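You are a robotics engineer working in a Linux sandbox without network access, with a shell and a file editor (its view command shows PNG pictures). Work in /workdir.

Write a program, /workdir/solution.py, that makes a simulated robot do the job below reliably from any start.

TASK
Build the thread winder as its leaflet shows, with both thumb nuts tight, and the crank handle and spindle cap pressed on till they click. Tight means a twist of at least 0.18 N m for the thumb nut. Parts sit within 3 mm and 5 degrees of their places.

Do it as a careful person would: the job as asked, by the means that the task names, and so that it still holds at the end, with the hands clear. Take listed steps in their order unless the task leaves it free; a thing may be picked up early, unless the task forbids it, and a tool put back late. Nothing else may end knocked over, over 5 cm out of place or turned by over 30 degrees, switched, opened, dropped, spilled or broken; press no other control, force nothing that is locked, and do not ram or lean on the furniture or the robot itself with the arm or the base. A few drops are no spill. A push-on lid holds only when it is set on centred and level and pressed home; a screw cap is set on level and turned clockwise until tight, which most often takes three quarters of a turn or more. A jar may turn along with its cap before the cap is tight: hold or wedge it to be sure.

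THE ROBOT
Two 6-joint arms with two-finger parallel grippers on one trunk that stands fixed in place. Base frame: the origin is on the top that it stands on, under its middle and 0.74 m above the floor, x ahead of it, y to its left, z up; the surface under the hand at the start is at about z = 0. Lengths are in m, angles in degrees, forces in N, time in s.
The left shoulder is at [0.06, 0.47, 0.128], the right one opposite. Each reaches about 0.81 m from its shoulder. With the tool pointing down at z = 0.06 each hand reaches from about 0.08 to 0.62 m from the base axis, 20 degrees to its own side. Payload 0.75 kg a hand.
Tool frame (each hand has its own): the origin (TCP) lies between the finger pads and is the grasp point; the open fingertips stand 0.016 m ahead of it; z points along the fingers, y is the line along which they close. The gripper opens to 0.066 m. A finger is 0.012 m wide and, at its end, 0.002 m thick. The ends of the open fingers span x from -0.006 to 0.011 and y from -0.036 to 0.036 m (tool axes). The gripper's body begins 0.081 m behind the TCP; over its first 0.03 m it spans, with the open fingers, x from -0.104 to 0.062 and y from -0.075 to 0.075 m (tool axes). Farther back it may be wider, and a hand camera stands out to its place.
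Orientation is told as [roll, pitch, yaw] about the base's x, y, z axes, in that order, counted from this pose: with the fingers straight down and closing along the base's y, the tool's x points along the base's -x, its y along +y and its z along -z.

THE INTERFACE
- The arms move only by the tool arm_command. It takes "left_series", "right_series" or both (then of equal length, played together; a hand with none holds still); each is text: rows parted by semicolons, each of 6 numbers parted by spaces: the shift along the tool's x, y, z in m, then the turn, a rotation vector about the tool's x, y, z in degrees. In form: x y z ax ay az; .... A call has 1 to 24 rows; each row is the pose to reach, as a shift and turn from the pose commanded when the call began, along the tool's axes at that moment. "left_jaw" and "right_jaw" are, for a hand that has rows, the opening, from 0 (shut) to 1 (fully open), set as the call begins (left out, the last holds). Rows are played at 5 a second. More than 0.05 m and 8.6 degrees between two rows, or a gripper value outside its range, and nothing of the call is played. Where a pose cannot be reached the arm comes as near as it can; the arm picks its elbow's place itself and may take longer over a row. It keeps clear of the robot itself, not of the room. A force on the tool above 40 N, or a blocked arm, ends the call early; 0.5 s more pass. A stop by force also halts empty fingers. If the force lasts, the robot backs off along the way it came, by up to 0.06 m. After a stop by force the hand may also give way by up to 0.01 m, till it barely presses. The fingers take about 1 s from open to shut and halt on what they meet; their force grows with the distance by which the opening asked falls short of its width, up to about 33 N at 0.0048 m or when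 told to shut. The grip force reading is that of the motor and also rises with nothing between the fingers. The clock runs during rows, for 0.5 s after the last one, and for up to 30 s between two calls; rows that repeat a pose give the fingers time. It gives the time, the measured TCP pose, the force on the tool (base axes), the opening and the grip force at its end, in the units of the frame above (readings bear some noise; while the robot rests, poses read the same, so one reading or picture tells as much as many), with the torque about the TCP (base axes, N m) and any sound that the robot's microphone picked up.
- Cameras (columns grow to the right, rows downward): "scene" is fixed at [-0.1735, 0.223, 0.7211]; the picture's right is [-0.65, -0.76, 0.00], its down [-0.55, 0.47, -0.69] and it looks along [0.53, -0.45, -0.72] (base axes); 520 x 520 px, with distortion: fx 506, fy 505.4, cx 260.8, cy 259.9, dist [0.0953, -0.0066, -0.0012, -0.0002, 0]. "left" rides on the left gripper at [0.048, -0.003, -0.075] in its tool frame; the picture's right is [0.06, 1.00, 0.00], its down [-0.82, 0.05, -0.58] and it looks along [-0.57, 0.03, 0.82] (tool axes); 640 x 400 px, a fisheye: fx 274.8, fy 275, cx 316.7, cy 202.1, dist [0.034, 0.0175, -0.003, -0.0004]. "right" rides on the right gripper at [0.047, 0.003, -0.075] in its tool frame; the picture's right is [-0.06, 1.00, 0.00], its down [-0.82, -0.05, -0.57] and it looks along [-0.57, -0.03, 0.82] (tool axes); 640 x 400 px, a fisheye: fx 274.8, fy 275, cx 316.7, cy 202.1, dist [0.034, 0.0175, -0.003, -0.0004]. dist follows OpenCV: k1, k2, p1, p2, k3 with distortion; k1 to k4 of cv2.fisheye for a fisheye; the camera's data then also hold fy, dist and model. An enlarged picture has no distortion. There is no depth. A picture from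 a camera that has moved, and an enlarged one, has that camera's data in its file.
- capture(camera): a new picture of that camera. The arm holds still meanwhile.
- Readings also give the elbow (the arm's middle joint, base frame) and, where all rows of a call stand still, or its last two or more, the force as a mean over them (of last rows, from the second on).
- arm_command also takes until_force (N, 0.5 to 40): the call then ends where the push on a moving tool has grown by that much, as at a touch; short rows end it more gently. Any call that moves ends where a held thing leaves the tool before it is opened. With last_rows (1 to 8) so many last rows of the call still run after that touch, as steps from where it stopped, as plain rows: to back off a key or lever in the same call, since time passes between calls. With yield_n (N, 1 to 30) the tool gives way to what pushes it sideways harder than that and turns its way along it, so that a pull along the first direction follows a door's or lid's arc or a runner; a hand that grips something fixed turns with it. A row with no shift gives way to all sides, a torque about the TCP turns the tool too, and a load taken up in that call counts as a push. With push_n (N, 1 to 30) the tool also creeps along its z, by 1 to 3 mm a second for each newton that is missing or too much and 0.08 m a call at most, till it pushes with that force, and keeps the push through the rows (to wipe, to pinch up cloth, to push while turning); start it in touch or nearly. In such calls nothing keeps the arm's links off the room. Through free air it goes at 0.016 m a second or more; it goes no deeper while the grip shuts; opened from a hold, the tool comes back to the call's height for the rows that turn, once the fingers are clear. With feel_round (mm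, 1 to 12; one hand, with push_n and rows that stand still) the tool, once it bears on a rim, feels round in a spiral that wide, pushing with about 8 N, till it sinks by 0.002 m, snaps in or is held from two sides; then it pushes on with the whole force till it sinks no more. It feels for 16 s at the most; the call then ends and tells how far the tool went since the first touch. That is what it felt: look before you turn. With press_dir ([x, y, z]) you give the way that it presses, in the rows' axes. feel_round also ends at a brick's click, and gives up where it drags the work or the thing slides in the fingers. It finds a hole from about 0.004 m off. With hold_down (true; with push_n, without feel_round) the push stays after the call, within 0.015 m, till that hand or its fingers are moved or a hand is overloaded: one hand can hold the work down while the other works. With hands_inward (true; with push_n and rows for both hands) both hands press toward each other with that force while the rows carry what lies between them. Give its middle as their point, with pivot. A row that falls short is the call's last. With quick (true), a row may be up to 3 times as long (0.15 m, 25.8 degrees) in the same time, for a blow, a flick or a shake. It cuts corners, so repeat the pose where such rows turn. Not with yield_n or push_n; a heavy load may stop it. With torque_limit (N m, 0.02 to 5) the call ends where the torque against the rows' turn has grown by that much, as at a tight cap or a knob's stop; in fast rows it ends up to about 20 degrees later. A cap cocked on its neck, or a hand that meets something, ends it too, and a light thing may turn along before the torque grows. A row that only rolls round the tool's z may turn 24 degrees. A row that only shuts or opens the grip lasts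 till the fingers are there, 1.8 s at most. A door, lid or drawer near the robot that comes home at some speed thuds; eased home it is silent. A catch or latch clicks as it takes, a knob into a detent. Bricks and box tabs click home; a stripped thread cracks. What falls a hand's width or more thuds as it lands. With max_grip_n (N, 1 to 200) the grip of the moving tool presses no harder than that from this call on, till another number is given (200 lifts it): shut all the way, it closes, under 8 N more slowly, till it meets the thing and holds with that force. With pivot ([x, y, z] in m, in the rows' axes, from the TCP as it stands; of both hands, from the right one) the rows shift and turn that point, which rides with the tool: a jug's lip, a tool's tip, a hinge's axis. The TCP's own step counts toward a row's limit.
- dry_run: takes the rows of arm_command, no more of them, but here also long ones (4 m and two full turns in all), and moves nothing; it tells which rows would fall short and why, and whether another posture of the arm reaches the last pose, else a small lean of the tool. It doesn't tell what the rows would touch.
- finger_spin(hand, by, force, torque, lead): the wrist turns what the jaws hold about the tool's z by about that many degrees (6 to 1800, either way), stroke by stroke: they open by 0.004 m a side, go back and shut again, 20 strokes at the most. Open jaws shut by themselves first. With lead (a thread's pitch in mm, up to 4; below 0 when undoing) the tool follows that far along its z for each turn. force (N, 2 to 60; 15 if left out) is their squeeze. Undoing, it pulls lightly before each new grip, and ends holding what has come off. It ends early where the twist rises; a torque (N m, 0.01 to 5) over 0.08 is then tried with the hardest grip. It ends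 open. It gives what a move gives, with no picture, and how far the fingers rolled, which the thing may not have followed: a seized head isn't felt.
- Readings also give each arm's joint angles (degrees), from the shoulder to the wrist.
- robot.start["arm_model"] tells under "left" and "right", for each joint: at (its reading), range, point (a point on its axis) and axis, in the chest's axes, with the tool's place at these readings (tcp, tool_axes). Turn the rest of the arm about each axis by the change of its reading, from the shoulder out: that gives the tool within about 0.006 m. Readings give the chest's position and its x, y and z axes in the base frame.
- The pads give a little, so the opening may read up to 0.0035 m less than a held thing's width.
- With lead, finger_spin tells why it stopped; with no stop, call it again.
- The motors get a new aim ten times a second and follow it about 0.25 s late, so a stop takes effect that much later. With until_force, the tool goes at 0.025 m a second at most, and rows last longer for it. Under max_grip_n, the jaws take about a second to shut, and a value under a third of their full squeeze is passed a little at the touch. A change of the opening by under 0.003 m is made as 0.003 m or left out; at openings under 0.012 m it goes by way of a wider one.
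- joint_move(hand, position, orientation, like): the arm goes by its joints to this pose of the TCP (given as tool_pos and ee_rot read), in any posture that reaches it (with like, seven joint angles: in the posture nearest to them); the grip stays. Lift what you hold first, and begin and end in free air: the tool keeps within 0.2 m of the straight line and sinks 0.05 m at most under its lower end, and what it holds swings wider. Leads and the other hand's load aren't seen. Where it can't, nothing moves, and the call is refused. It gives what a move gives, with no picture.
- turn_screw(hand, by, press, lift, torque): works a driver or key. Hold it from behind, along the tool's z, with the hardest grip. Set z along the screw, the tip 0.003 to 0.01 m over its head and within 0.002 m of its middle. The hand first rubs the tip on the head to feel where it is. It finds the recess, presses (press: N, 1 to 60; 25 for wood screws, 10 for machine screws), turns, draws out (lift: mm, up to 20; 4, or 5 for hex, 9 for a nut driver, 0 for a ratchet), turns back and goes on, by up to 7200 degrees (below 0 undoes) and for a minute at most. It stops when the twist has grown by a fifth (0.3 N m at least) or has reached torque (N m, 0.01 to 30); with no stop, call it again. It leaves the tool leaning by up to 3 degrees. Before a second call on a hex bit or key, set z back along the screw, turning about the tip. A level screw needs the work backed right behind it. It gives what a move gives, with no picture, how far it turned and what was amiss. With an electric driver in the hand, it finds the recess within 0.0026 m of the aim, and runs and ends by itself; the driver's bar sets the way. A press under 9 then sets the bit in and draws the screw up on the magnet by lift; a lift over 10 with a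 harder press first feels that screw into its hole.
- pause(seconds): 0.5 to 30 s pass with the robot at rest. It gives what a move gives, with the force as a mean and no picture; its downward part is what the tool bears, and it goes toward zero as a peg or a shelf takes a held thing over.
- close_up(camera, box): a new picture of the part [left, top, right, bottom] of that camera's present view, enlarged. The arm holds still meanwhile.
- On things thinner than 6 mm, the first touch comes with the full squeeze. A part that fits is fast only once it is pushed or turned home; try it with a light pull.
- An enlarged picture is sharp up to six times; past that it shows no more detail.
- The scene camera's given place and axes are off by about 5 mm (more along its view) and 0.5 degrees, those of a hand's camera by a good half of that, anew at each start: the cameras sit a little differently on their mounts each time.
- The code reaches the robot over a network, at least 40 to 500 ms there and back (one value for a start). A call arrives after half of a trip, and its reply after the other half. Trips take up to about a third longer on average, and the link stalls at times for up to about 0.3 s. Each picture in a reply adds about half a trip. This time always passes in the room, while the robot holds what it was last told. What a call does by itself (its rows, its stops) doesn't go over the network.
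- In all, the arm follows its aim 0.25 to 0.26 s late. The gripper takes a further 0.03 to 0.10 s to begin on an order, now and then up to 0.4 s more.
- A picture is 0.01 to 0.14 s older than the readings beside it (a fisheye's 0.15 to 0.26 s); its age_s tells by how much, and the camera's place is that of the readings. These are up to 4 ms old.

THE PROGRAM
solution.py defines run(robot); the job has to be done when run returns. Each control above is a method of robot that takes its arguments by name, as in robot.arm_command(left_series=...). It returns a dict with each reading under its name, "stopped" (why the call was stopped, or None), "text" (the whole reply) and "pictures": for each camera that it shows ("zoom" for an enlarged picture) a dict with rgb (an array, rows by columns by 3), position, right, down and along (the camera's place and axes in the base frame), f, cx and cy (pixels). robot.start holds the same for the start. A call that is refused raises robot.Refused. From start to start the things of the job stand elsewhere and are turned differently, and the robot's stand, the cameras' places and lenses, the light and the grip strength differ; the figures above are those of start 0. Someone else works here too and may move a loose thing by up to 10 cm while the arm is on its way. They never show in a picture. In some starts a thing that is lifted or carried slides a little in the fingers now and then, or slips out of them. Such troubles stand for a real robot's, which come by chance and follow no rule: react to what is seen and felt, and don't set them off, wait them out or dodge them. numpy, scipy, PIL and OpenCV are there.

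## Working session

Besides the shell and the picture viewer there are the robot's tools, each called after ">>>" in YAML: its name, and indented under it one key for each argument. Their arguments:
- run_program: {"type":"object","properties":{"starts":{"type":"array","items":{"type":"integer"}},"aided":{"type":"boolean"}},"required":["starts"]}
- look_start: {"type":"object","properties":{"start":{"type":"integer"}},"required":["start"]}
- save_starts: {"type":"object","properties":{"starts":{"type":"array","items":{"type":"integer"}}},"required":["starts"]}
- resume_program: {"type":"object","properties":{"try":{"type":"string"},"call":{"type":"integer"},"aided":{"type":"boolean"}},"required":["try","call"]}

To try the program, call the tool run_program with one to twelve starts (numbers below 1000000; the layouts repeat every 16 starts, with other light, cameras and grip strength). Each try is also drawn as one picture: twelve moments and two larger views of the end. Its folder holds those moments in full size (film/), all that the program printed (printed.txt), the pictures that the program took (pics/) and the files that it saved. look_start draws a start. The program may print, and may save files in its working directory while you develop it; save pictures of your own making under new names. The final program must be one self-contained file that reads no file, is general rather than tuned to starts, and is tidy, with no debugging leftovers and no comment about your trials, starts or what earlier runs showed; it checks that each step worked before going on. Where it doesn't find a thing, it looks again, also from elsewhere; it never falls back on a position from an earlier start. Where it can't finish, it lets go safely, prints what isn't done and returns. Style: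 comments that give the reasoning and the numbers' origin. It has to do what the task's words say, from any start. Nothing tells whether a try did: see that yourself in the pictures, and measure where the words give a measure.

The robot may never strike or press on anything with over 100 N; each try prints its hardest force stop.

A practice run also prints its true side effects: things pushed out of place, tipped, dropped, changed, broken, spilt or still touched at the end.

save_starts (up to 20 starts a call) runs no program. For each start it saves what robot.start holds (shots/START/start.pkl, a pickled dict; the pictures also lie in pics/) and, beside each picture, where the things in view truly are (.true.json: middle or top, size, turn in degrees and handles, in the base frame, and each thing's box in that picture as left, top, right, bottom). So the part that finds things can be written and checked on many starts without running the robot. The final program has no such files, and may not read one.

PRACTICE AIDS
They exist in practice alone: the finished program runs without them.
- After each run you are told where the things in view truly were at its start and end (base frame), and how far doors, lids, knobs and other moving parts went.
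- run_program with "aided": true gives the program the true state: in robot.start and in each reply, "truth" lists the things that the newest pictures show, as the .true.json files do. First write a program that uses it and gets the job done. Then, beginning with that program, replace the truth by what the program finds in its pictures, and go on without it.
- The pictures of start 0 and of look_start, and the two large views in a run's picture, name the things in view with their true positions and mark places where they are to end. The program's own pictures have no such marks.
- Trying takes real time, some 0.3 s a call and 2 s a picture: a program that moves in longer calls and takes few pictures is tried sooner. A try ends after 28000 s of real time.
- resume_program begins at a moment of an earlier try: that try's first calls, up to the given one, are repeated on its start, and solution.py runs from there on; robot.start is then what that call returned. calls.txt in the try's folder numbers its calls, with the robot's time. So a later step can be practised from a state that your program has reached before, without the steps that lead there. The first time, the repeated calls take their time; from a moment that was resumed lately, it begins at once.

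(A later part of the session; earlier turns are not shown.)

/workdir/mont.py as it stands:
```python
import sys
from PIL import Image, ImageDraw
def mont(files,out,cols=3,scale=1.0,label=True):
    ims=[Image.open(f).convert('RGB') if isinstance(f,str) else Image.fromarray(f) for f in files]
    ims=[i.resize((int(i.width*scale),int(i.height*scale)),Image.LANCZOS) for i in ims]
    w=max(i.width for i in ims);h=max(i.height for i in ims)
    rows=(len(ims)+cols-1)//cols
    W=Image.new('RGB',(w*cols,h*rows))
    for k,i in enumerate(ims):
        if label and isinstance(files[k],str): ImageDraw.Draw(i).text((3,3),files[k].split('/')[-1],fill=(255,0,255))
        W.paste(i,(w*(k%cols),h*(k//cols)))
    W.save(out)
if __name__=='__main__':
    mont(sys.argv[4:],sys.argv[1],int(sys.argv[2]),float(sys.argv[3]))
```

```bash
cd /workdir; ls; ls src dev; wc -l src/*; cat src/a_geometry.py; cat src/b_shapes.py
```

```text
dev
mont.py
pics
runs
shots
solution.py
src
start0
dev:
__pycache__
calib.pkl
fitarm.py
geo.py
kin.py
lib0.py
load.py
models0.py
models1.py
par1.pkl
par2.pkl
survey.pkl
util.py

src:
a_geometry.py
b_shapes.py
c_vision.py
d_finder.py
e_arm.py
  121 src/a_geometry.py
  262 src/b_shapes.py
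  162 src/c_vision.py
   74 src/d_finder.py
   93 src/e_arm.py
  712 total
"""Builds the thread winder in the order of its leaflet.

The arm's readings are off by degrees, while the bores leave some tenths of a millimetre, so
everything is measured with the hand's camera: edge models of the base and of the parts are fitted
to its pictures. Views of the base calibrate the joints, each part is measured again in the fingers,
and only the last centimetres are driven by the readings.

Lengths are in mm and angles in radians, unless said otherwise; a pose is a 4 x 4 matrix. A part's
origin is the middle of its underside. Sizes were measured in enlarged pictures of the parts.
"""
import cv2
import numpy as np
from scipy.spatial import ConvexHull
from scipy.spatial.transform import Rotation

DEG = np.pi / 180
UP = np.array([0.0, 0.0, 1.0])
DOWN = np.diag([-1.0, 1.0, -1.0])  # the tool's axes at zero roll, pitch and yaw


class Trouble(Exception):
    """A step that could not be done or confirmed."""


# ---------------------------------------------------------------- geometry

def frame(axes=np.eye(3), at=(0, 0, 0)):
    pose = np.eye(4)
    pose[:3, :3], pose[:3, 3] = axes, at
    return pose


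def inv(pose):
    return frame(pose[:3, :3].T, -pose[:3, :3].T @ pose[:3, 3])


def rot(vector):
    return cv2.Rodrigues(np.asarray(vector, float))[0]


def rotvec(axes):
    return Rotation.from_matrix(axes).as_rotvec()


def twist(vector):
    return frame(rot(vector[3:]), vector[:3])


def untwist(pose):
    return np.r_[pose[:3, 3], rotvec(pose[:3, :3])]


def flat(x=0.0, y=0.0, z=0.0, yaw=0.0):
    return frame(rot([0, 0, yaw]), (x, y, z))


def apply(pose, points):
    return np.asarray(points, float) @ pose[:3, :3].T + pose[:3, 3]


def unit(vectors):
    return vectors / np.maximum(np.linalg.norm(vectors, axis=-1, keepdims=True), 1e-12)


def norm(vector):
    return float(np.linalg.norm(vector))


def yaw_of(pose):
    return np.arctan2(pose[1, 0] - pose[0, 1], pose[0, 0] + pose[1, 1])


def tilt_of(pose):
    return np.arccos(np.clip(pose[2, 2], -1, 1))


def wrap(angle, period=2 * np.pi):
    return (angle + period / 2) % period - period / 2


def nearest_rotation(matrix):
    u, _, vt = np.linalg.svd(matrix)
    return u @ vt


def ring(count, radius=1.0, z=0.0):
    angles = np.arange(count) * 2 * np.pi / count
    return np.c_[radius * np.cos(angles), radius * np.sin(angles), np.full(count, float(z))]


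def corners(xs, ys, zs):
    return [(x, y, z) for x in xs for y in ys for z in zs]


def hull(points):
    """A convex solid, as rows (normal, offset) of its bounding planes."""
    planes = ConvexHull(np.asarray(points, float)).equations
    return planes[np.unique(planes.round(6), axis=0, return_index=True)[1]]


def drum(x, y, radius, z0, z1):
    """A standing cylinder as a twelve-sided solid of about the same section."""
    sides = ring(12)
    return np.r_[np.c_[sides, -sides @ [x, y, 0] - 0.985 * radius], [[0, 0, 1, -z1], [0, 0, -1, z0]]]


def moved(solid, pose):
    normals = solid[:, :3] @ pose[:3, :3].T
    return np.c_[normals, solid[:, 3] - normals @ pose[:3, 3]]


def hidden(points, eye, solid, margin):
    """Whether the sight lines from the points to the eye cross the solid, grown by the margin."""
    a = points @ solid[:, :3].T + solid[:, 3] - margin
    b = solid[:, :3] @ eye + solid[:, 3] - margin
    cross = a / np.where(a == b, 1e-9, a - b)
    enter = np.where((a > 0) & (b <= 0), cross, 0).max(1)
    leave = np.where((a <= 0) & (b > 0), cross, 1).min(1)
    return ~((a > 0) & (b > 0)).any(1) & (enter < leave)


# ---------------------------------------------------------------- shapes

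class Shape:
    """The edges that a thing shows, the solids that hide what is behind it, and its bulk.

    Edges are sharp creases, the outlines of turned walls and the outlines of rounded ribs. The bulk
    is a cloud of points with a radius each, which the gripper has to keep clear of.
    """

    def __init__(self):
        self.creases = np.zeros((0, 13))  # point, tangent, the two faces' normals, own solid
        self.ribs = np.zeros((0, 11))  # point on the axis, tangent, outward, radius, own solid
        self.walls = []  # x, y, lower radius and height, upper radius and height, own solid
        self.solids = []
        self.bulk = np.zeros((0, 4))

    def crease(self, points, tangents, face_a, face_b):
        columns = [np.broadcast_to(c, points.shape) for c in (points, tangents, face_a, face_b)]
        self.creases = np.r_[self.creases, np.c_[(*columns, np.full(len(points), len(self.solids)))]]
        return self

    def line(self, a, b, face_a, face_b, count):
        a, b = np.array(a, float), np.array(b, float)
        return self.crease(np.linspace(a, b, 2 * count + 1)[1::2], unit(b - a), face_a, face_b)

    def rib(self, a, b, radius, outward, count):
        a, b = np.array(a, float), np.array(b, float)
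        rest = np.r_[unit(b - a), unit(np.array(outward, float)), radius, len(self.solids)]
        self.ribs = np.r_[self.ribs, np.c_[np.linspace(a, b, 2 * count + 1)[1::2], np.tile(rest, (count, 1))]]
        return self

    def circle(self, radius, z, x=0.0, y=0.0, faces=((0, 1), (0, 1))):
        out = ring(24 if radius < 6.5 else 40)
        return self.crease(out * radius + (x, y, z), np.cross(UP, out), *[out * r + UP * h for r, h in faces])

    def lathe(self, profile, x=0.0, y=0.0, smooth=()):
        """A turned piece; its profile (radius, height) runs from the foot up and in over the top."""
        profile = np.array(profile, float)
        steps = unit(np.diff(profile, axis=0))
        faces = np.r_[[[0, -1]], np.c_[steps[:, 1], -steps[:, 0]], [[0, 1]]]
        for i, (radius, z) in enumerate(profile):
            if i not in smooth:
                self.circle(radius, z, x, y, faces[i:i + 2])
        for a, b in zip(profile[:-1], profile[1:]):
            if b[1] - a[1] > 1.9:
                self.walls.append((x, y, *a, *b, len(self.solids)))
        return self.round_solid(profile[:, 0].max(), profile[0, 1], profile[-1, 1], x, y)

    def round_solid(self, radius, z0, z1, x=0.0, y=0.0):
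        self.solids.append(drum(x, y, radius, z0, z1))
        for z in np.linspace(z1, z0, int((z1 - z0) / 7) + 2):
            if radius < 4.5:
                points = np.array([[x, y, z, radius]])
            else:
                count = int(radius * 0.9) + 6
                points = np.c_[ring(count, radius, z) + (x, y, 0), np.zeros(count)]
            self.bulk = np.r_[self.bulk, points]
        return self

    def box_solid(self, xs, ys, zs):
        self.solids.append(hull(corners(xs, ys, zs)))
        top = np.array(corners(*[np.linspace(a, b, int((b - a) / 7) + 2) for a, b in (xs, ys)], zs[1:]))
        self.bulk = np.r_[self.bulk, np.c_[top, np.zeros(len(top))]]
        return self

    def rounded_box(self, xs, ys, zs, radius, pitch):
        (x0, x1), (y0, y1), (z0, z1) = [(a + radius, b - radius) for a, b in (xs, ys, zs)]
        for z, up in ((z0, -1), (z1, 1)):
            for side, x, y in ((-1, x0, y0), (1, x1, y1)):
                self.rib((x0, y, z), (x1, y, z), radius, (0, side, up), int((x1 - x0) / pitch))
                self.rib((x, y0, z), (x, y1, z), radius, (side, 0, up), int((y1 - y0) / pitch))
        return self.box_solid(*[(a + radius / 2, b - radius / 2) for a, b in (xs, ys, zs)])

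    def bore(self, radius, z):
        """The mouth of a bore, with its 1 mm chamfer."""
        return self.circle(radius + 1, z).circle(radius, z - 1)

    def teeth(self, count):
        """The top outline of a 12 mm thick gear of module 3, with a tooth on the x axis."""
        pitch = 1.5 * count
        flank = np.array([(pitch - 3.75, 2.05, 12), (pitch, 1.73, 12), (pitch + 2.4, 0.62, 12)])
        tooth = np.r_[flank * (1, -1, 1), flank[::-1]]
        outline = np.concatenate([apply(flat(yaw=k * 2 * np.pi / count), tooth) for k in range(count)])
        for a, b in zip(outline, np.roll(outline, -1, 0)):
            self.line(a, b, UP, UP, 2 if norm(b - a) > 2.5 else 1)
        self.round_solid(pitch + 2.4, 0, 11.9)
        self.solids[-1] = drum(0, 0, pitch, 0, 11.9)
        return self

    def edges(self, eye, others=()):
        """Points and tangents of the edges seen from the eye, past the other solids."""
        c, r = self.creases, self.ribs
        sight = unit(eye - c[:, :3])
        facing = np.maximum((sight * c[:, 6:9]).sum(1), (sight * c[:, 9:12]).sum(1)) > 0.03
        found = [c[facing][:, [0, 1, 2, 3, 4, 5, 12]]]
        aside = unit(np.cross(r[:, 3:6], eye - r[:, :3]))
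        lean = (aside * r[:, 6:9]).sum(1)
        rims = r[:, :3] + aside * (np.sign(lean) * r[:, 9])[:, None]
        found.append(np.c_[rims, r[:, 3:6], r[:, 10]][abs(lean) > 0.7071])
        for x, y, r0, z0, r1, z1, own in self.walls:
            dx, dy = eye[0] - x, eye[1] - y
            cosine = (r0 + (r1 - r0) / (z1 - z0) * (eye[2] - z0)) / max(np.hypot(dx, dy), 1e-6)
            count = int(np.clip((z1 - z0) / 1.5, 3, 16))
            for side in (-1, 1) if abs(cosine) < 0.9 else ():
                angle = np.arctan2(dy, dx) + side * np.arccos(cosine)
                a, b = [np.array([x + k * np.cos(angle), y + k * np.sin(angle), z]) for k, z in ((r0, z0), (r1, z1))]
                rest = np.tile(np.r_[unit(b - a), own], (count, 1))
                found.append(np.c_[np.linspace(a, b, 2 * count + 1)[1::2], rest])
        found = np.concatenate(found)
        for k, solid in enumerate(self.solids):
            found = found[(found[:, 6] == k) | ~hidden(found[:, :3], eye, solid, -0.1)]
        for solid in others:
            found = found[~hidden(found[:, :3], eye, solid, 0.8)]
        return found[:, :3], found[:, 3:6]


# The base's pins by the part that each takes: x, y, radius and height of the tip. Its plate's top is at 16.
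PINS = {"stud A": (-137.1, 0.35, 2.94, 52.25), "stud B": (58.0, 0.35, 2.94, 52.25),
        "red gear": (-82.8, 0.35, 4.0, 32.0), "white gear": (-22.27, 0.35, 4.0, 32.0),
        "green gear": (20.18, 0.35, 4.0, 32.0), "thread guide": (90.65, -41.72, 3.0, 30.1),
        "tension disc": (132.85, -35.68, 3.0, 42.05), "spool": (125.2, 30.9, 4.03, 65.5)}


def base_shape():
    shape = Shape().rounded_box((-155, 155), (-59.85, 59.85), (7, 16), 1.5, 4.2)
    for name, (x, y, radius, top) in PINS.items():
        chamfer = 1.0
        if name.endswith("gear"):
            shape.lathe([(8.8, 16), (8.8, 17.8)], x, y)
            chamfer = 1.18
        shape.lathe([(radius, 16), (radius, top - chamfer), (radius - chamfer, top)], x, y, smooth=[0])
    return shape


def bridge_shape():
    shape = Shape()
    for z, up in ((0, -UP), (7.8, UP)):
        for side in (-1, 1):
            shape.line((-109.5, 21 * side, z), (109.5, 21 * side, z), up, (0, side, 0), 60)
            shape.line((109.5 * side, -21, z), (109.5 * side, 21, z), up, (side, 0, 0), 16)
    for x, radius in ((-97.55, 3.55), (-43.25, 10.1), (59.75, 11.1), (97.55, 3.55)):
        shape.circle(radius, 7.8, x)
    return shape.box_solid((-109.5, 109.5), (-21, 21), (0, 7.8))


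def nut_shape():
    """A twelve-sided wheel, 26 across its flats, on a boss."""
    shape = Shape().lathe([(7.1, 0), (7.1, 4)], smooth=[1]).circle(3.2, 13)
    for k in range(12):
        turn, half = rot([0, 0, k * np.pi / 6]), np.tan(np.pi / 12)
        for r, z, a, b in ((13, 4.6, (0.7, 0, -0.7), (1, 0, 0)), (13, 12.4, (1, 0, 0), (0.7, 0, 0.7)),
                           (12.4, 13, (0.7, 0, 0.7), UP)):
            shape.line(turn @ (r, -r * half, z), turn @ (r, r * half, z), turn @ a, turn @ b, 4)
    return shape.round_solid(13.2, 4, 13)


def guide_shape():
    """A brass foot with a wire, and on that an eye which faces along x."""
    shape = Shape().lathe([(8.9, 0), (8.9, 15.5), (8.9, 20.5), (5.95, 23.5)])
    shape.lathe([(1.95, 23.5), (1.95, 52.5)], smooth=[0, 1])
    middle = np.array([0, 0, 61.4])
    eye = [middle + 6.85 * np.array([0, np.sin(a), -np.cos(a)]) for a in np.linspace(0.3, 2 * np.pi - 0.3, 25)]
    for a, b in zip(eye[:-1], eye[1:]):
        for outward in (a + b - 2 * middle, 2 * middle - a - b, (1, 0, 0), (-1, 0, 0)):
            shape.rib(a, b, 1.9, outward, 1)
    shape.bulk = np.r_[shape.bulk, np.c_[eye, np.full(25, 2)]]
    return shape


def crank_shape():
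    """The origin is under the hub; the arm and the knob lie toward -x."""
    shape = Shape().lathe([(12, 0), (12, 10.3), (12, 14.1), (10.8, 15.3)])
    shape.lathe([(6, 9), (9, 13.8), (9, 33.5), (6, 37.7)], -40.2, smooth=[2])
    return shape.rounded_box((-46.2, -8), (-7, 7), (0, 8.9), 1.7, 2.0)


def tube_shape(radius, height, bore):
    profile = [(radius - 0.6, 0), (radius, 0.6), (radius, height - 0.6), (radius - 0.6, height)]
    return Shape().bore(bore, height).lathe(profile, smooth=[0])


def finger_shape(gap):
    """The fingers in the tool's frame: wedges whose tips lie off its axis, toward the camera."""
    shape = Shape()
    for side in (-1, 1):
        def corner(back, near, outer):
            return (10.5 + 0.196 * back if near else 0.5 - 0.363 * back,
                    side * (gap / 2 + (1.64 + 0.452 * back if outer else 0.102 * back)), 16 - back)
        inward = (0, -side, 0)
        shape.line(corner(0, 0, 0), corner(0, 1, 0), inward, UP, 14)
        shape.line(corner(0, 1, 0), corner(0, 1, 1), (1, 0, 0), UP, 3)
        shape.line(corner(1, 0, 0), corner(40, 0, 0), inward, (-1, 0, 0), 25)
        shape.line(corner(1, 1, 1), corner(35, 1, 1), (1, 0, 0.3), (0, side, 0), 25)
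        shape.line(corner(1, 1, 0), corner(40, 1, 0), (1, 0, 0.3), inward, 12)
        shape.solids.append(hull([corner(b, n, o) for b in (0, 62) for n in (0, 1) for o in (0, 1)]))
        shape.solids.append(hull(corners((-25, 31), (side * (gap / 2 + 6), side * (gap / 2 + 32)), (-44, -81))))
    return shape


def leaflet_shape():
    """An A3 card that stands on its long edge and leans back, toward +x, at 64 degrees."""
    shape, slope = Shape(), np.array([np.cos(64 * DEG), 0, np.sin(64 * DEG)])
    face, left = np.cross(slope, (0, 1, 0)), np.array([0, 210, 0])
    shape.line(-left, left, face, face, 60)
    for corner in (left, -left):
        shape.line(corner, corner + 90 * slope, face, face, 15)
    sheet = [k * left + s * slope for k in np.linspace(-1, 1, 36) for s in np.arange(0, 298, 11)]
    shape.bulk = np.c_[sheet, np.zeros(len(sheet))]
    shape.solids.append(hull([k * left + p for k in (-1, 1) for p in (0 * slope, 297 * slope, (260, 0, 0))]))
    return shape


class Kind:
    """What is known of one kind of thing.

    patch: colour, height, half length and half width of its top face (a disc has no length).
    period: the turn, in degrees, after which it looks the same; 0 if it is round.
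    grip: its width between the fingers, and how high above its underside the fingertips end.
    across: the turn between the directions, from its y on, along which it can be gripped; 0 for any.
    lies: how high above the table it lies while it is loose.
    """

    def __init__(self, name, shape, patch, period=0, grip=(0, 0), across=0, count=1, lies=0):
        self.name, self.shape, self.patch, self.count, self.lies = name, shape, patch, count, lies
        self.period, self.across = period * DEG, across * DEG
        self.width, self.tips = grip
        self.height = shape.bulk[:, 2].max()


# Large and distinct things come first: once found, they explain what might be taken for a small one.
KINDS = {kind.name: kind for kind in (
    Kind("base", base_shape(), ("blue", 16, 155, 60), 360),
    Kind("leaflet", leaflet_shape(), ("pale", 0, 210, 0), 360),
    Kind("bridge", bridge_shape(), ("pale", 8, 109, 21), 360, (42, 0.5), 180, lies=10),
    Kind("red gear", Shape().teeth(24).lathe([(9.45, 12), (9.45, 39.8), (8.25, 41)])
         .lathe([(6, 41), (6, 50.8), (4.8, 52)]), ("red", 12, 0, 36), 15, (18.9, 22)),
    Kind("white gear", Shape().circle(4.3, 12).teeth(16), ("pale", 12, 0, 24), 22.5, (52.8, 3), 22.5),
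    Kind("green gear", Shape().teeth(12).lathe([(10.45, 12), (10.45, 26)])
         .lathe([(6, 26), (6, 97.8), (4.8, 99)]), ("green", 12, 0, 18), 30, (12, 33)),
    Kind("spool", Shape().lathe([(17, 4), (18.6, 6), (18.6, 87.8)], smooth=[0]).bore(4.35, 92)
         .lathe([(12.7, 87.8), (12.7, 92)]), ("yellow", 92, 0, 12.7), 0, (37.2, 55)),
    Kind("core", tube_shape(13.4, 62, 6.3), ("yellow", 62, 0, 13.4), 0, (26.8, 32)),
    Kind("crank", crank_shape(), ("black", 15, 0, 12), 360, (24, 3), 180),
    Kind("cap", Shape().lathe([(10.95, 0), (10.95, 9), (10.95, 12), (8, 15)]), ("green", 12, 0, 11), 0, (21.9, 3)),
    Kind("thumb nut", nut_shape(), ("yellow", 13, 0, 13), 30, (26, 3), 30, count=2),
    Kind("thread guide", guide_shape(), ("yellow", 20, 0, 9), 180, (17.8, 6)),
    Kind("tension disc", Shape().bore(3.3, 9).lathe([(14.95, 0), (14.95, 8), (4.3, 9)], smooth=[2]),
         ("pale", 8, 0, 15), 0, (29.9, 2), count=2),
    Kind("sleeve", tube_shape(7.95, 17.1, 3.25), ("black", 17, 0, 8), 0, (15.9, 5), count=2))}


class Thing:
    def __init__(self, kind, pose):
        self.kind, self.pose, self.fitted = kind, pose, False

    def solids(self):
        return [moved(solid, self.pose) for solid in self.kind.shape.solids]

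    def bulk(self):
        return np.c_[apply(self.pose, self.kind.shape.bulk[:, :3]), self.kind.shape.bulk[:, 3]]
```

```bash
cd /workdir; cat src/c_vision.py; cat src/d_finder.py; cat src/e_arm.py; cat dev/load.py
```

```text
# ---------------------------------------------------------------- fitting shapes to pictures

class View:
    """A picture (the fisheye's own or an enlarged, undistorted part) and the pose of its camera."""

    def __init__(self, picture):
        self.rgb = picture["rgb"]
        self.fisheye = picture["dist"] if picture.get("model") == "fisheye" else None
        self.focal = np.array([picture["f"], picture.get("fy", picture["f"])])
        # Laid over an enlarged picture, the fisheye's own lies 0.37 pixels up and to the left.
        self.centre = np.array([picture["cx"], picture["cy"]]) - (0 if self.fisheye is None else 0.37)
        self.size = np.array(self.rgb.shape[1::-1])
        axes = nearest_rotation(np.c_[picture["right"], picture["down"], picture["along"]])
        self.pose = frame(axes, 1000 * np.array(picture["position"]))
        self.cache = {}

    def pixels(self, points):
        """Where points in the camera's frame show."""
        if self.fisheye is None:
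            return points[..., :2] / np.maximum(points[..., 2:], 1) * self.focal + self.centre
        radius = np.hypot(points[..., 0], points[..., 1]) + 1e-9
        angle = np.arctan2(radius, points[..., 2])
        bent = angle * np.polyval([*self.fisheye[::-1], 1], angle * angle)
        return points[..., :2] * (bent / radius)[..., None] * self.focal + self.centre

    def project(self, points):
        return self.pixels(apply(inv(self.pose), points))

    def shows(self, pixels):
        inside = ((pixels > 3) & (pixels < self.size - 4)).all(-1)
        if self.fisheye is not None:  # the picture is black outside the lens's circle
            inside &= np.linalg.norm((pixels - self.centre) / self.focal, axis=-1) < 1.1
        return inside

    def smooth(self, sigma):
        """The square root evens out the contrast of dark and bright edges."""
        if sigma not in self.cache:
            self.cache[sigma] = cv2.GaussianBlur(22 * np.sqrt(self.rgb.astype(np.float32) + 12), (0, 0), sigma)
        return self.cache[sigma]

    def grain(self, sigma):
        """Direction (as a doubled angle) and presence of edges, spread over sigma pixels."""
        if ("grain", sigma) not in self.cache:
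            image = self.smooth(0.8 if sigma < 2 else 1.2)
            gx, gy = cv2.Sobel(image, -1, 1, 0, scale=1 / 8), cv2.Sobel(image, -1, 0, 1, scale=1 / 8)
            xx, yy, xy = [np.einsum("ijk,ijk->ij", a, b) for a, b in ((gx, gx), (gy, gy), (gx, gy))]
            field = np.dstack([xx - yy, 2 * xy, xx + yy]) / (xx + yy + 30)[..., None]
            self.cache["grain", sigma] = cv2.GaussianBlur(field, (0, 0), sigma) * sigma ** 0.7
        return self.cache["grain", sigma]


def sample(image, pixels):
    return cv2.remap(image, pixels.astype(np.float32), None, cv2.INTER_LINEAR, borderMode=cv2.BORDER_REPLICATE)


def outline(view, shape, pose, others):
    """The shape's visible edge points, with their pixels and their normals in the picture."""
    back, seen = inv(pose), inv(view.pose) @ pose
    points, tangents = shape.edges(apply(back, view.pose[:3, 3]), [moved(s, back) for s in others])
    ahead = apply(seen, points)
    pixels = view.pixels(ahead)
    along = unit(view.pixels(apply(seen, points + 0.1 * tangents)) - pixels)
    keep = view.shows(pixels) & (ahead[:, 2] > 5)
    return points[keep], pixels[keep], np.c_[along[keep, 1], -along[keep, 0]]


def sensitivity(view, pose, points, normals):
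    """How far each edge point moves across its edge for a small twist of the shape."""
    seen = inv(view.pose) @ pose
    pixels = view.pixels(apply(seen, points))
    steps = [0.01 * axis for axis in np.eye(3)] + [1e-4 * np.cross(axis, points) for axis in np.eye(3)]
    shifts = [((view.pixels(apply(seen, points + step)) - pixels) * normals).sum(1) for step in steps]
    return np.transpose(shifts) / np.repeat([0.01, 1e-4], 3)


def nearest_edges(view, pixels, normals, reach):
    """Offset and clearness (0 to 1) of the best edge within reach of each point, along its normal."""
    offsets = np.arange(-reach - 1, reach + 1.01, 0.5)
    probes = pixels[:, None] + offsets[:, None] * normals[:, None]
    along = np.c_[-normals[:, 1], normals[:, 0]][:, None]
    profile = sum(sample(view.smooth(0.7), probes + k * along) for k in (-1.2, 0, 1.2)) / 3
    slope = np.linalg.norm(profile[:, 2:] - profile[:, :-2], axis=-1)
    before, here, after = slope[:, :-2], slope[:, 1:-1], slope[:, 2:]
    clear = np.where((here >= before) & (here > after) & (here > 2), here / (here + 8), 0)
    best = np.arange(len(pixels)), (clear * np.exp(-2 * (offsets[2:-2] / reach) ** 2)).argmax(1)
    bend = np.minimum(before[best] - 2 * here[best] + after[best], -1e-6)
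    return np.where(clear[best] > 0, offsets[2:-2][best[1]] + (before[best] - after[best]) / bend / 4, 0), clear[best]


class Fit:
    """A pose, the share of the expected edges that was found there, and how well they fix it."""

    def __init__(self, pose, share=0.0, information=np.zeros((6, 6)), count=0):
        self.pose, self.share, self.information, self.count = pose, share, information, count


def spread(shift, tilt=0.0, yaw=0.0, height=None):
    """Standard deviations for a pose, from mm and degrees."""
    return np.maximum([shift, shift, shift if height is None else height, tilt * DEG, tilt * DEG, yaw * DEG], 1e-5)


def refine(shape, pose, views, doubt, others=(), prior=None, reaches=(6, 4, 2.5, 2)):
    """Robust least squares of the distances to the nearest edges, with the prior pose as a soft tie."""
    prior = pose if prior is None else prior
    for reach in reaches:
        rows = []
        for view in views:
            points, pixels, normals = outline(view, shape, pose, others)
            if len(points):
                rows.append(np.c_[sensitivity(view, pose, points, normals),
                                  np.transpose(nearest_edges(view, pixels, normals, reach))])
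        if not rows:
            return Fit(pose)
        rows = np.concatenate(rows)
        moves, offsets, clear = rows[:, :6], rows[:, 6], rows[:, 7]
        pull, step = untwist(inv(prior) @ pose) / doubt ** 2, np.zeros(6)
        for _ in range(5):
            weights = clear / (1 + (4 * (offsets - moves @ step) / reach) ** 2) / (reach / 2) ** 2
            information = moves.T @ (moves * weights[:, None])
            step = np.linalg.solve(information + np.diag(doubt ** -2), moves.T @ (weights * offsets) - pull)
        pose = pose @ twist(step)
    return Fit(pose, np.mean((abs(offsets - moves @ step) < 0.8) & (clear > 0.25)), information, len(rows))


def search(shape, pose, views, doubt, others=(), seed=0):
    """A random search, from blurred to sharp, for the pose whose edges lie best on the pictures'."""
    random = np.random.default_rng(seed)
    seen, speed = [], np.full(6, 1e-9)
    for view in views:
        points, _, normals = outline(view, shape, pose, others)
        some = random.permutation(len(points))[:200]
        if len(some) > 8:
            n = normals[some]
            seen.append((view, points[some], np.c_[n[:, 0] ** 2 - n[:, 1] ** 2, 2 * n.prod(1), np.full(len(n), 0.3)]))
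            speed = np.maximum(speed, np.sqrt((sensitivity(view, pose, points[some], n) ** 2).mean(0)))
    if not seen:
        return pose
    trials = np.r_[np.zeros((1, 6)), random.normal(size=(1200, 6)) * doubt]
    for blur in [b for b in (12, 6, 3) if b < norm(speed * doubt) / 3] + [1.5]:
        for narrowing in (0.8, 0.4):
            turns, scores = Rotation.from_rotvec(trials[:, 3:]).as_matrix(), 0
            for view, points, wanted in seen:
                there = inv(view.pose) @ pose
                ahead = points @ (there[:3, :3] @ turns).transpose(0, 2, 1) + apply(there, trials[:, :3])[:, None]
                scores = scores + np.einsum("ijk,jk->i", sample(view.grain(blur), view.pixels(ahead)), wanted)
            best = trials[np.argsort(-scores * np.exp(-0.02 * ((trials / doubt) ** 2).sum(1)))[:30]]
            step = np.minimum(blur * narrowing / speed, 0.4 * doubt)
            trials = np.r_[best, np.repeat(best, 12, 0) + random.normal(size=(360, 6)) * step]
    return pose @ twist(best[0])


def locate(shape, pose, views, doubt, others=(), enough=0.7, tries=2):
    """The best fit near the pose; further searches only while too few of the edges match."""
    best = Fit(pose)
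    for seed in range(tries):
        fit = refine(shape, search(shape, pose, views, doubt, others, seed), views, doubt, others, pose)
        best = max(best, fit, key=lambda f: f.share)
        if best.share >= enough:
            break
    return best


# ---------------------------------------------------------------- finding things

CELL = 2.0  # of the top view in which colour patches are sought
TABLE = np.dstack(np.meshgrid(np.arange(-20, 640, CELL), np.arange(-720, 260, CELL), indexing="ij"))


def colours(view):
    """Masks by colour, from the logarithms of red and blue over green.

    The wood has about (0.2, -0.3), grey things (0, 0); the light shifts these by up to 0.1.
    """
    if "colours" not in view.cache:
        light = np.log(cv2.GaussianBlur(view.rgb.astype(np.float32), (0, 0), 0.7) + 8)
        red, blue, bright = light[..., 0] - light[..., 1], light[..., 2] - light[..., 1], light.mean(2)
        wood = (red > 0.05) & (red < 0.4) & (blue < -0.13) & (blue > -0.5)
        level, warmth = [np.median(x[wood]) if wood.any() else usual for x, usual in ((bright, 5), (red - blue, 0.5))]
        grey = (red > -0.17) & (red < 0.25) & (red - blue < warmth - 0.27)
        view.cache["colours"] = {
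            "blue": (red < -0.12) & (blue > 0.02), "red": (red > 0.5) & (blue > -0.2),
            "green": (red < -0.35) & (blue < -0.2), "yellow": (blue < -0.52) & (red < 0.38) & (red > -0.1),
            "pale": grey & (bright > level - 0.15), "black": (red - blue < warmth - 0.2) & (bright < level - 0.4)}
    return view.cache["colours"]


def top_view(view, colour, height, others):
    """The plane at that height from above: 1 where it has the colour, -1 where not, 0 where unseen."""
    if "free" not in view.cache:
        view.cache["free"] = np.ones(view.rgb.shape[:2], np.float32)
        coarse = np.dstack(np.meshgrid(*[np.arange(0, n, 4) + 1.5 for n in view.size])).reshape(-1, 2)
        rays = unit(np.c_[(coarse - view.centre) / view.focal, np.ones(len(coarse))])
        far = apply(view.pose, 150 * rays)
        free = ~np.any([hidden(far, view.pose[:3, 3], solid, 1.0) for solid in others], axis=0)
        view.cache["free"] = cv2.resize(free.reshape(view.size[1] // 4, -1).astype(np.float32), tuple(view.size))
    pixels = view.project(np.dstack([TABLE, np.full(TABLE.shape[:2], height)]))
    return sample((2 * colours(view)[colour] - 1).astype(np.float32) * view.cache["free"], pixels) * view.shows(pixels)


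def patches(kind, view, fingers, least=0.45):
    """Poses where the view shows a patch like the kind's top face, with another colour round it; best first."""
    colour, height, length, width = kind.patch
    plane = top_view(view, colour, height + kind.lies, fingers)
    extent = int((np.hypot(length, width) + 10) / CELL)
    grid = CELL * np.dstack(np.meshgrid(*[np.arange(-extent, extent + 1)] * 2, indexing="ij"))
    yaws = np.arange(0, 2 * np.pi if width == 0 else np.pi, min(0.12, 7 / length)) if length else [0.0]
    if width == 0:  # the leaflet faces the robot, so its foot runs across
        yaws = np.pi / 2 + np.arange(-0.5, 0.5, 0.025)
    scores = []
    for yaw in yaws:
        along, aside = np.moveaxis(grid @ rot([0, 0, yaw])[:2, :2], 2, 0)
        out = np.maximum(abs(along) - length, abs(aside) - width) if length else np.hypot(along, aside) - width
        face, rim = out < -0.5, (out > 2) & (out < 8)
        if width == 0:
            face, rim = [(abs(along) < length) & (abs(aside - middle) < 5) for middle in (-5, 7)]
        scores.append(cv2.filter2D(plane, -1, (face / face.sum() - rim / rim.sum()) / 2, borderType=cv2.BORDER_CONSTANT))
    turn, score = np.argmax(scores, axis=0), np.max(scores, axis=0)
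    peaks = np.argwhere((score > least) & (score == cv2.dilate(score, np.ones((9, 9)))))
    found = [(score[i, j], flat(*TABLE[i, j], kind.lies, yaws[turn[i, j]] - (np.pi / 2 if width == 0 else 0)))
             for i, j in peaks]
    return sorted(found, key=lambda f: -f[0])


def identify(kind, pose, views, others, shift=2.5, tilt=0.3):
    """Fits the kind near a patch; the patch tells nothing of a turn, or only of half a turn."""
    long = kind.patch[2] > 0
    if long:
        turns, yaw = [0] if kind.name == "leaflet" else [0, np.pi], 3
    else:
        count = int(np.ceil(kind.period / (45 * DEG))) or 1
        turns, yaw = np.arange(count) * kind.period / count, kind.period / count / DEG / 2
    doubt = spread(2 * shift if long else shift, tilt, yaw, 0.6 * shift)
    fits = [locate(kind.shape, pose @ flat(yaw=turn), views, doubt, others, tries=1 + long) for turn in turns]
    return max(fits, key=lambda fit: fit.share)


# ---------------------------------------------------------------- the arm

JOINTS = [0, 1, 3, 4, 5, 6]  # the third of the seven readings is no joint


class Kinematics:
    """The arm's joints as the start's model gives them."""

    def __init__(self, start, side):
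        model, chest = start["arm_model"][side], 1000 * np.array(start["chest position"])
        self.zero = DEG * np.array(model["at"])[JOINTS]
        self.limits = DEG * np.array(model["range"])[JOINTS].T
        self.axes = unit(np.array(model["axis"])[JOINTS])
        self.points = 1000 * np.array(model["point"])[JOINTS] + chest
        self.tool = frame(nearest_rotation(np.transpose(model["tool_axes"])), 1000 * np.array(model["tcp"]) + chest)

    def forward(self, joints):
        """The tool's pose and its Jacobian."""
        turn, shift, axes, points = np.eye(3), np.zeros(3), [], []
        for axis, point, angle in zip(self.axes, self.points, joints - self.zero):
            axes.append(turn @ axis)
            points.append(turn @ point + shift)
            turn = turn @ rot(axis * angle)
            shift = points[-1] - turn @ point
        pose = frame(turn, shift) @ self.tool
        return pose, np.c_[np.cross(axes, pose[:3, 3] - points), axes].T

    def solve(self, goal, joints):
        """The joint angles near the given ones that reach the goal, or None."""
        for _ in range(30):
            pose, jacobian = self.forward(joints)
            error = np.r_[goal[:3, 3] - pose[:3, 3], rotvec(goal[:3, :3] @ pose[:3, :3].T)]
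            if norm(error[:3]) < 0.002 and norm(error[3:]) < 1e-5:
                return joints
            step = np.linalg.solve(jacobian, error)
            joints = joints + step / max(1, abs(step).max() / 0.4)
        return None


class Calibration:
    """Joint offsets and the camera's mount, fitted so that all views of the base agree.

    The readings are off by degrees, but nearly all of that is one fixed offset in each joint.
    """

    def __init__(self, kinematics, mount):
        self.kinematics, self.offsets = kinematics, np.zeros(6)
        self.mount = self.finger_mount = mount
        self.bases, self.sightings = [], []

    def add(self, joints, camera, fit):
        """Takes in the base as fitted from this camera pose."""
        seen = inv(fit.pose) @ camera
        # Neighbouring edge points err alike, hence the factor; 0.3 mm and 0.08 degrees is the arm's play.
        lever = carried(fit.pose, camera)
        doubt = 8 * lever @ np.linalg.inv(fit.information + np.diag(spread(30, 10, 10) ** -2)) @ lever.T
        weight = np.linalg.inv(doubt + np.diag(spread(0.3, 0.08, 0.08) ** 2))
        self.sightings.append((joints, seen, weight, len(self.bases) - 1))
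        for _ in range(4):
            self.improve()

    def improve(self):
        # Ties to what is known beforehand: small offsets, the mount as seen at the fingers, and
        # a base that lies flat on the table.
        doubts = np.concatenate([np.full(6, 3 * DEG), spread(0.5, 0.3, 0.3)] + [spread(1e3, 0.05, 1e3, 0.5)] * len(self.bases))
        known = [self.offsets, untwist(inv(self.finger_mount) @ self.mount)]
        known += [untwist(inv(flat(b[0, 3], b[1, 3], 0, yaw_of(b))) @ b) for b in self.bases]
        normal, pull = np.diag(doubts ** -2), -np.concatenate(known) / doubts ** 2
        for joints, seen, weight, index in self.sightings:
            tool, jacobian = self.kinematics.forward(joints + self.offsets)
            camera, base = tool @ self.mount, self.bases[index]
            error = untwist(inv(camera) @ base @ seen)
            effect = np.zeros((6, len(doubts)))
            effect[:, :6] = carried(frame(at=tool[:3, 3]), camera) @ jacobian
            effect[:, 6:12] = np.eye(6)
            effect[:, 12 + 6 * index:18 + 6 * index] = -carried(base, camera)
            trust = weight / (1 + error @ weight @ error / 20)
            normal += effect.T @ trust @ effect
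            pull += effect.T @ trust @ error
        step = np.linalg.solve(normal, pull).reshape(-1, 6)
        self.offsets = self.offsets + step[0]
        self.mount = self.mount @ twist(step[1])
        self.bases = [base @ twist(change) for base, change in zip(self.bases, step[2:])]


def carried(source, target):
    """Turns a small twist of one frame into that of another frame which is fixed to it."""
    between = inv(target) @ source
    matrix = np.kron(np.eye(2), between[:3, :3])
    matrix[:3, 3:] = np.cross(between[:3, 3], between[:3, :3].T).T
    return matrix


# dev helper: executes the source parts into the caller's namespace
import glob,pickle,sys,time,json
sys.path.insert(0,'/workdir')
for _f in sorted(glob.glob('/workdir/src/[a-z]_*.py')): exec(compile(open(_f).read(),_f,'exec'))
from mont import mont
np.set_printoptions(suppress=True,linewidth=200,precision=2)
def draw(view,items,scale=1):
    img=cv2.resize(view.rgb,None,fx=scale,fy=scale,interpolation=cv2.INTER_CUBIC)
    for it in items:
        P,uv,n=outline(view,it[0],it[1],it[2] if len(it)>2 else ())
        if len(P)==0: continue
        d,c=nearest_edges(view,uv,n,2)
        for u,dd,cc in zip(uv,d,c):
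            cv2.circle(img,tuple(int(v) for v in ((u+0.5)*scale-0.5)*16),12,(0,255,0) if abs(dd)<0.8 and cc>0.25 else (255,0,255),-1,cv2.LINE_AA,4)
    return img
NAMES={'winder base':'base','large red gear':'red gear','white gear':'white gear','green spindle gear':'green gear','bridge plate':'bridge','spacer sleeve':'sleeve','empty yellow core':'core','thread guide':'thread guide','tension disc':'tension disc','teal thread spool':'spool','thumb nut':'thumb nut','crank handle':'crank','spindle cap':'cap'}
def true_things(truth):
    out=[]
    for t in truth:
        if t['name'] not in NAMES: continue
        k=NAMES[t['name']];T=flat(t['centre'][0]*1000,t['centre'][1]*1000,t['foot_top_z'][0]*1000,t['yaw']*DEG)
        if k=='crank': T=T@flat(18.6)
        out.append((k,T))
    return out
def vec(T): return untwist(T)*[1,1,1,1/DEG,1/DEG,1/DEG]
```

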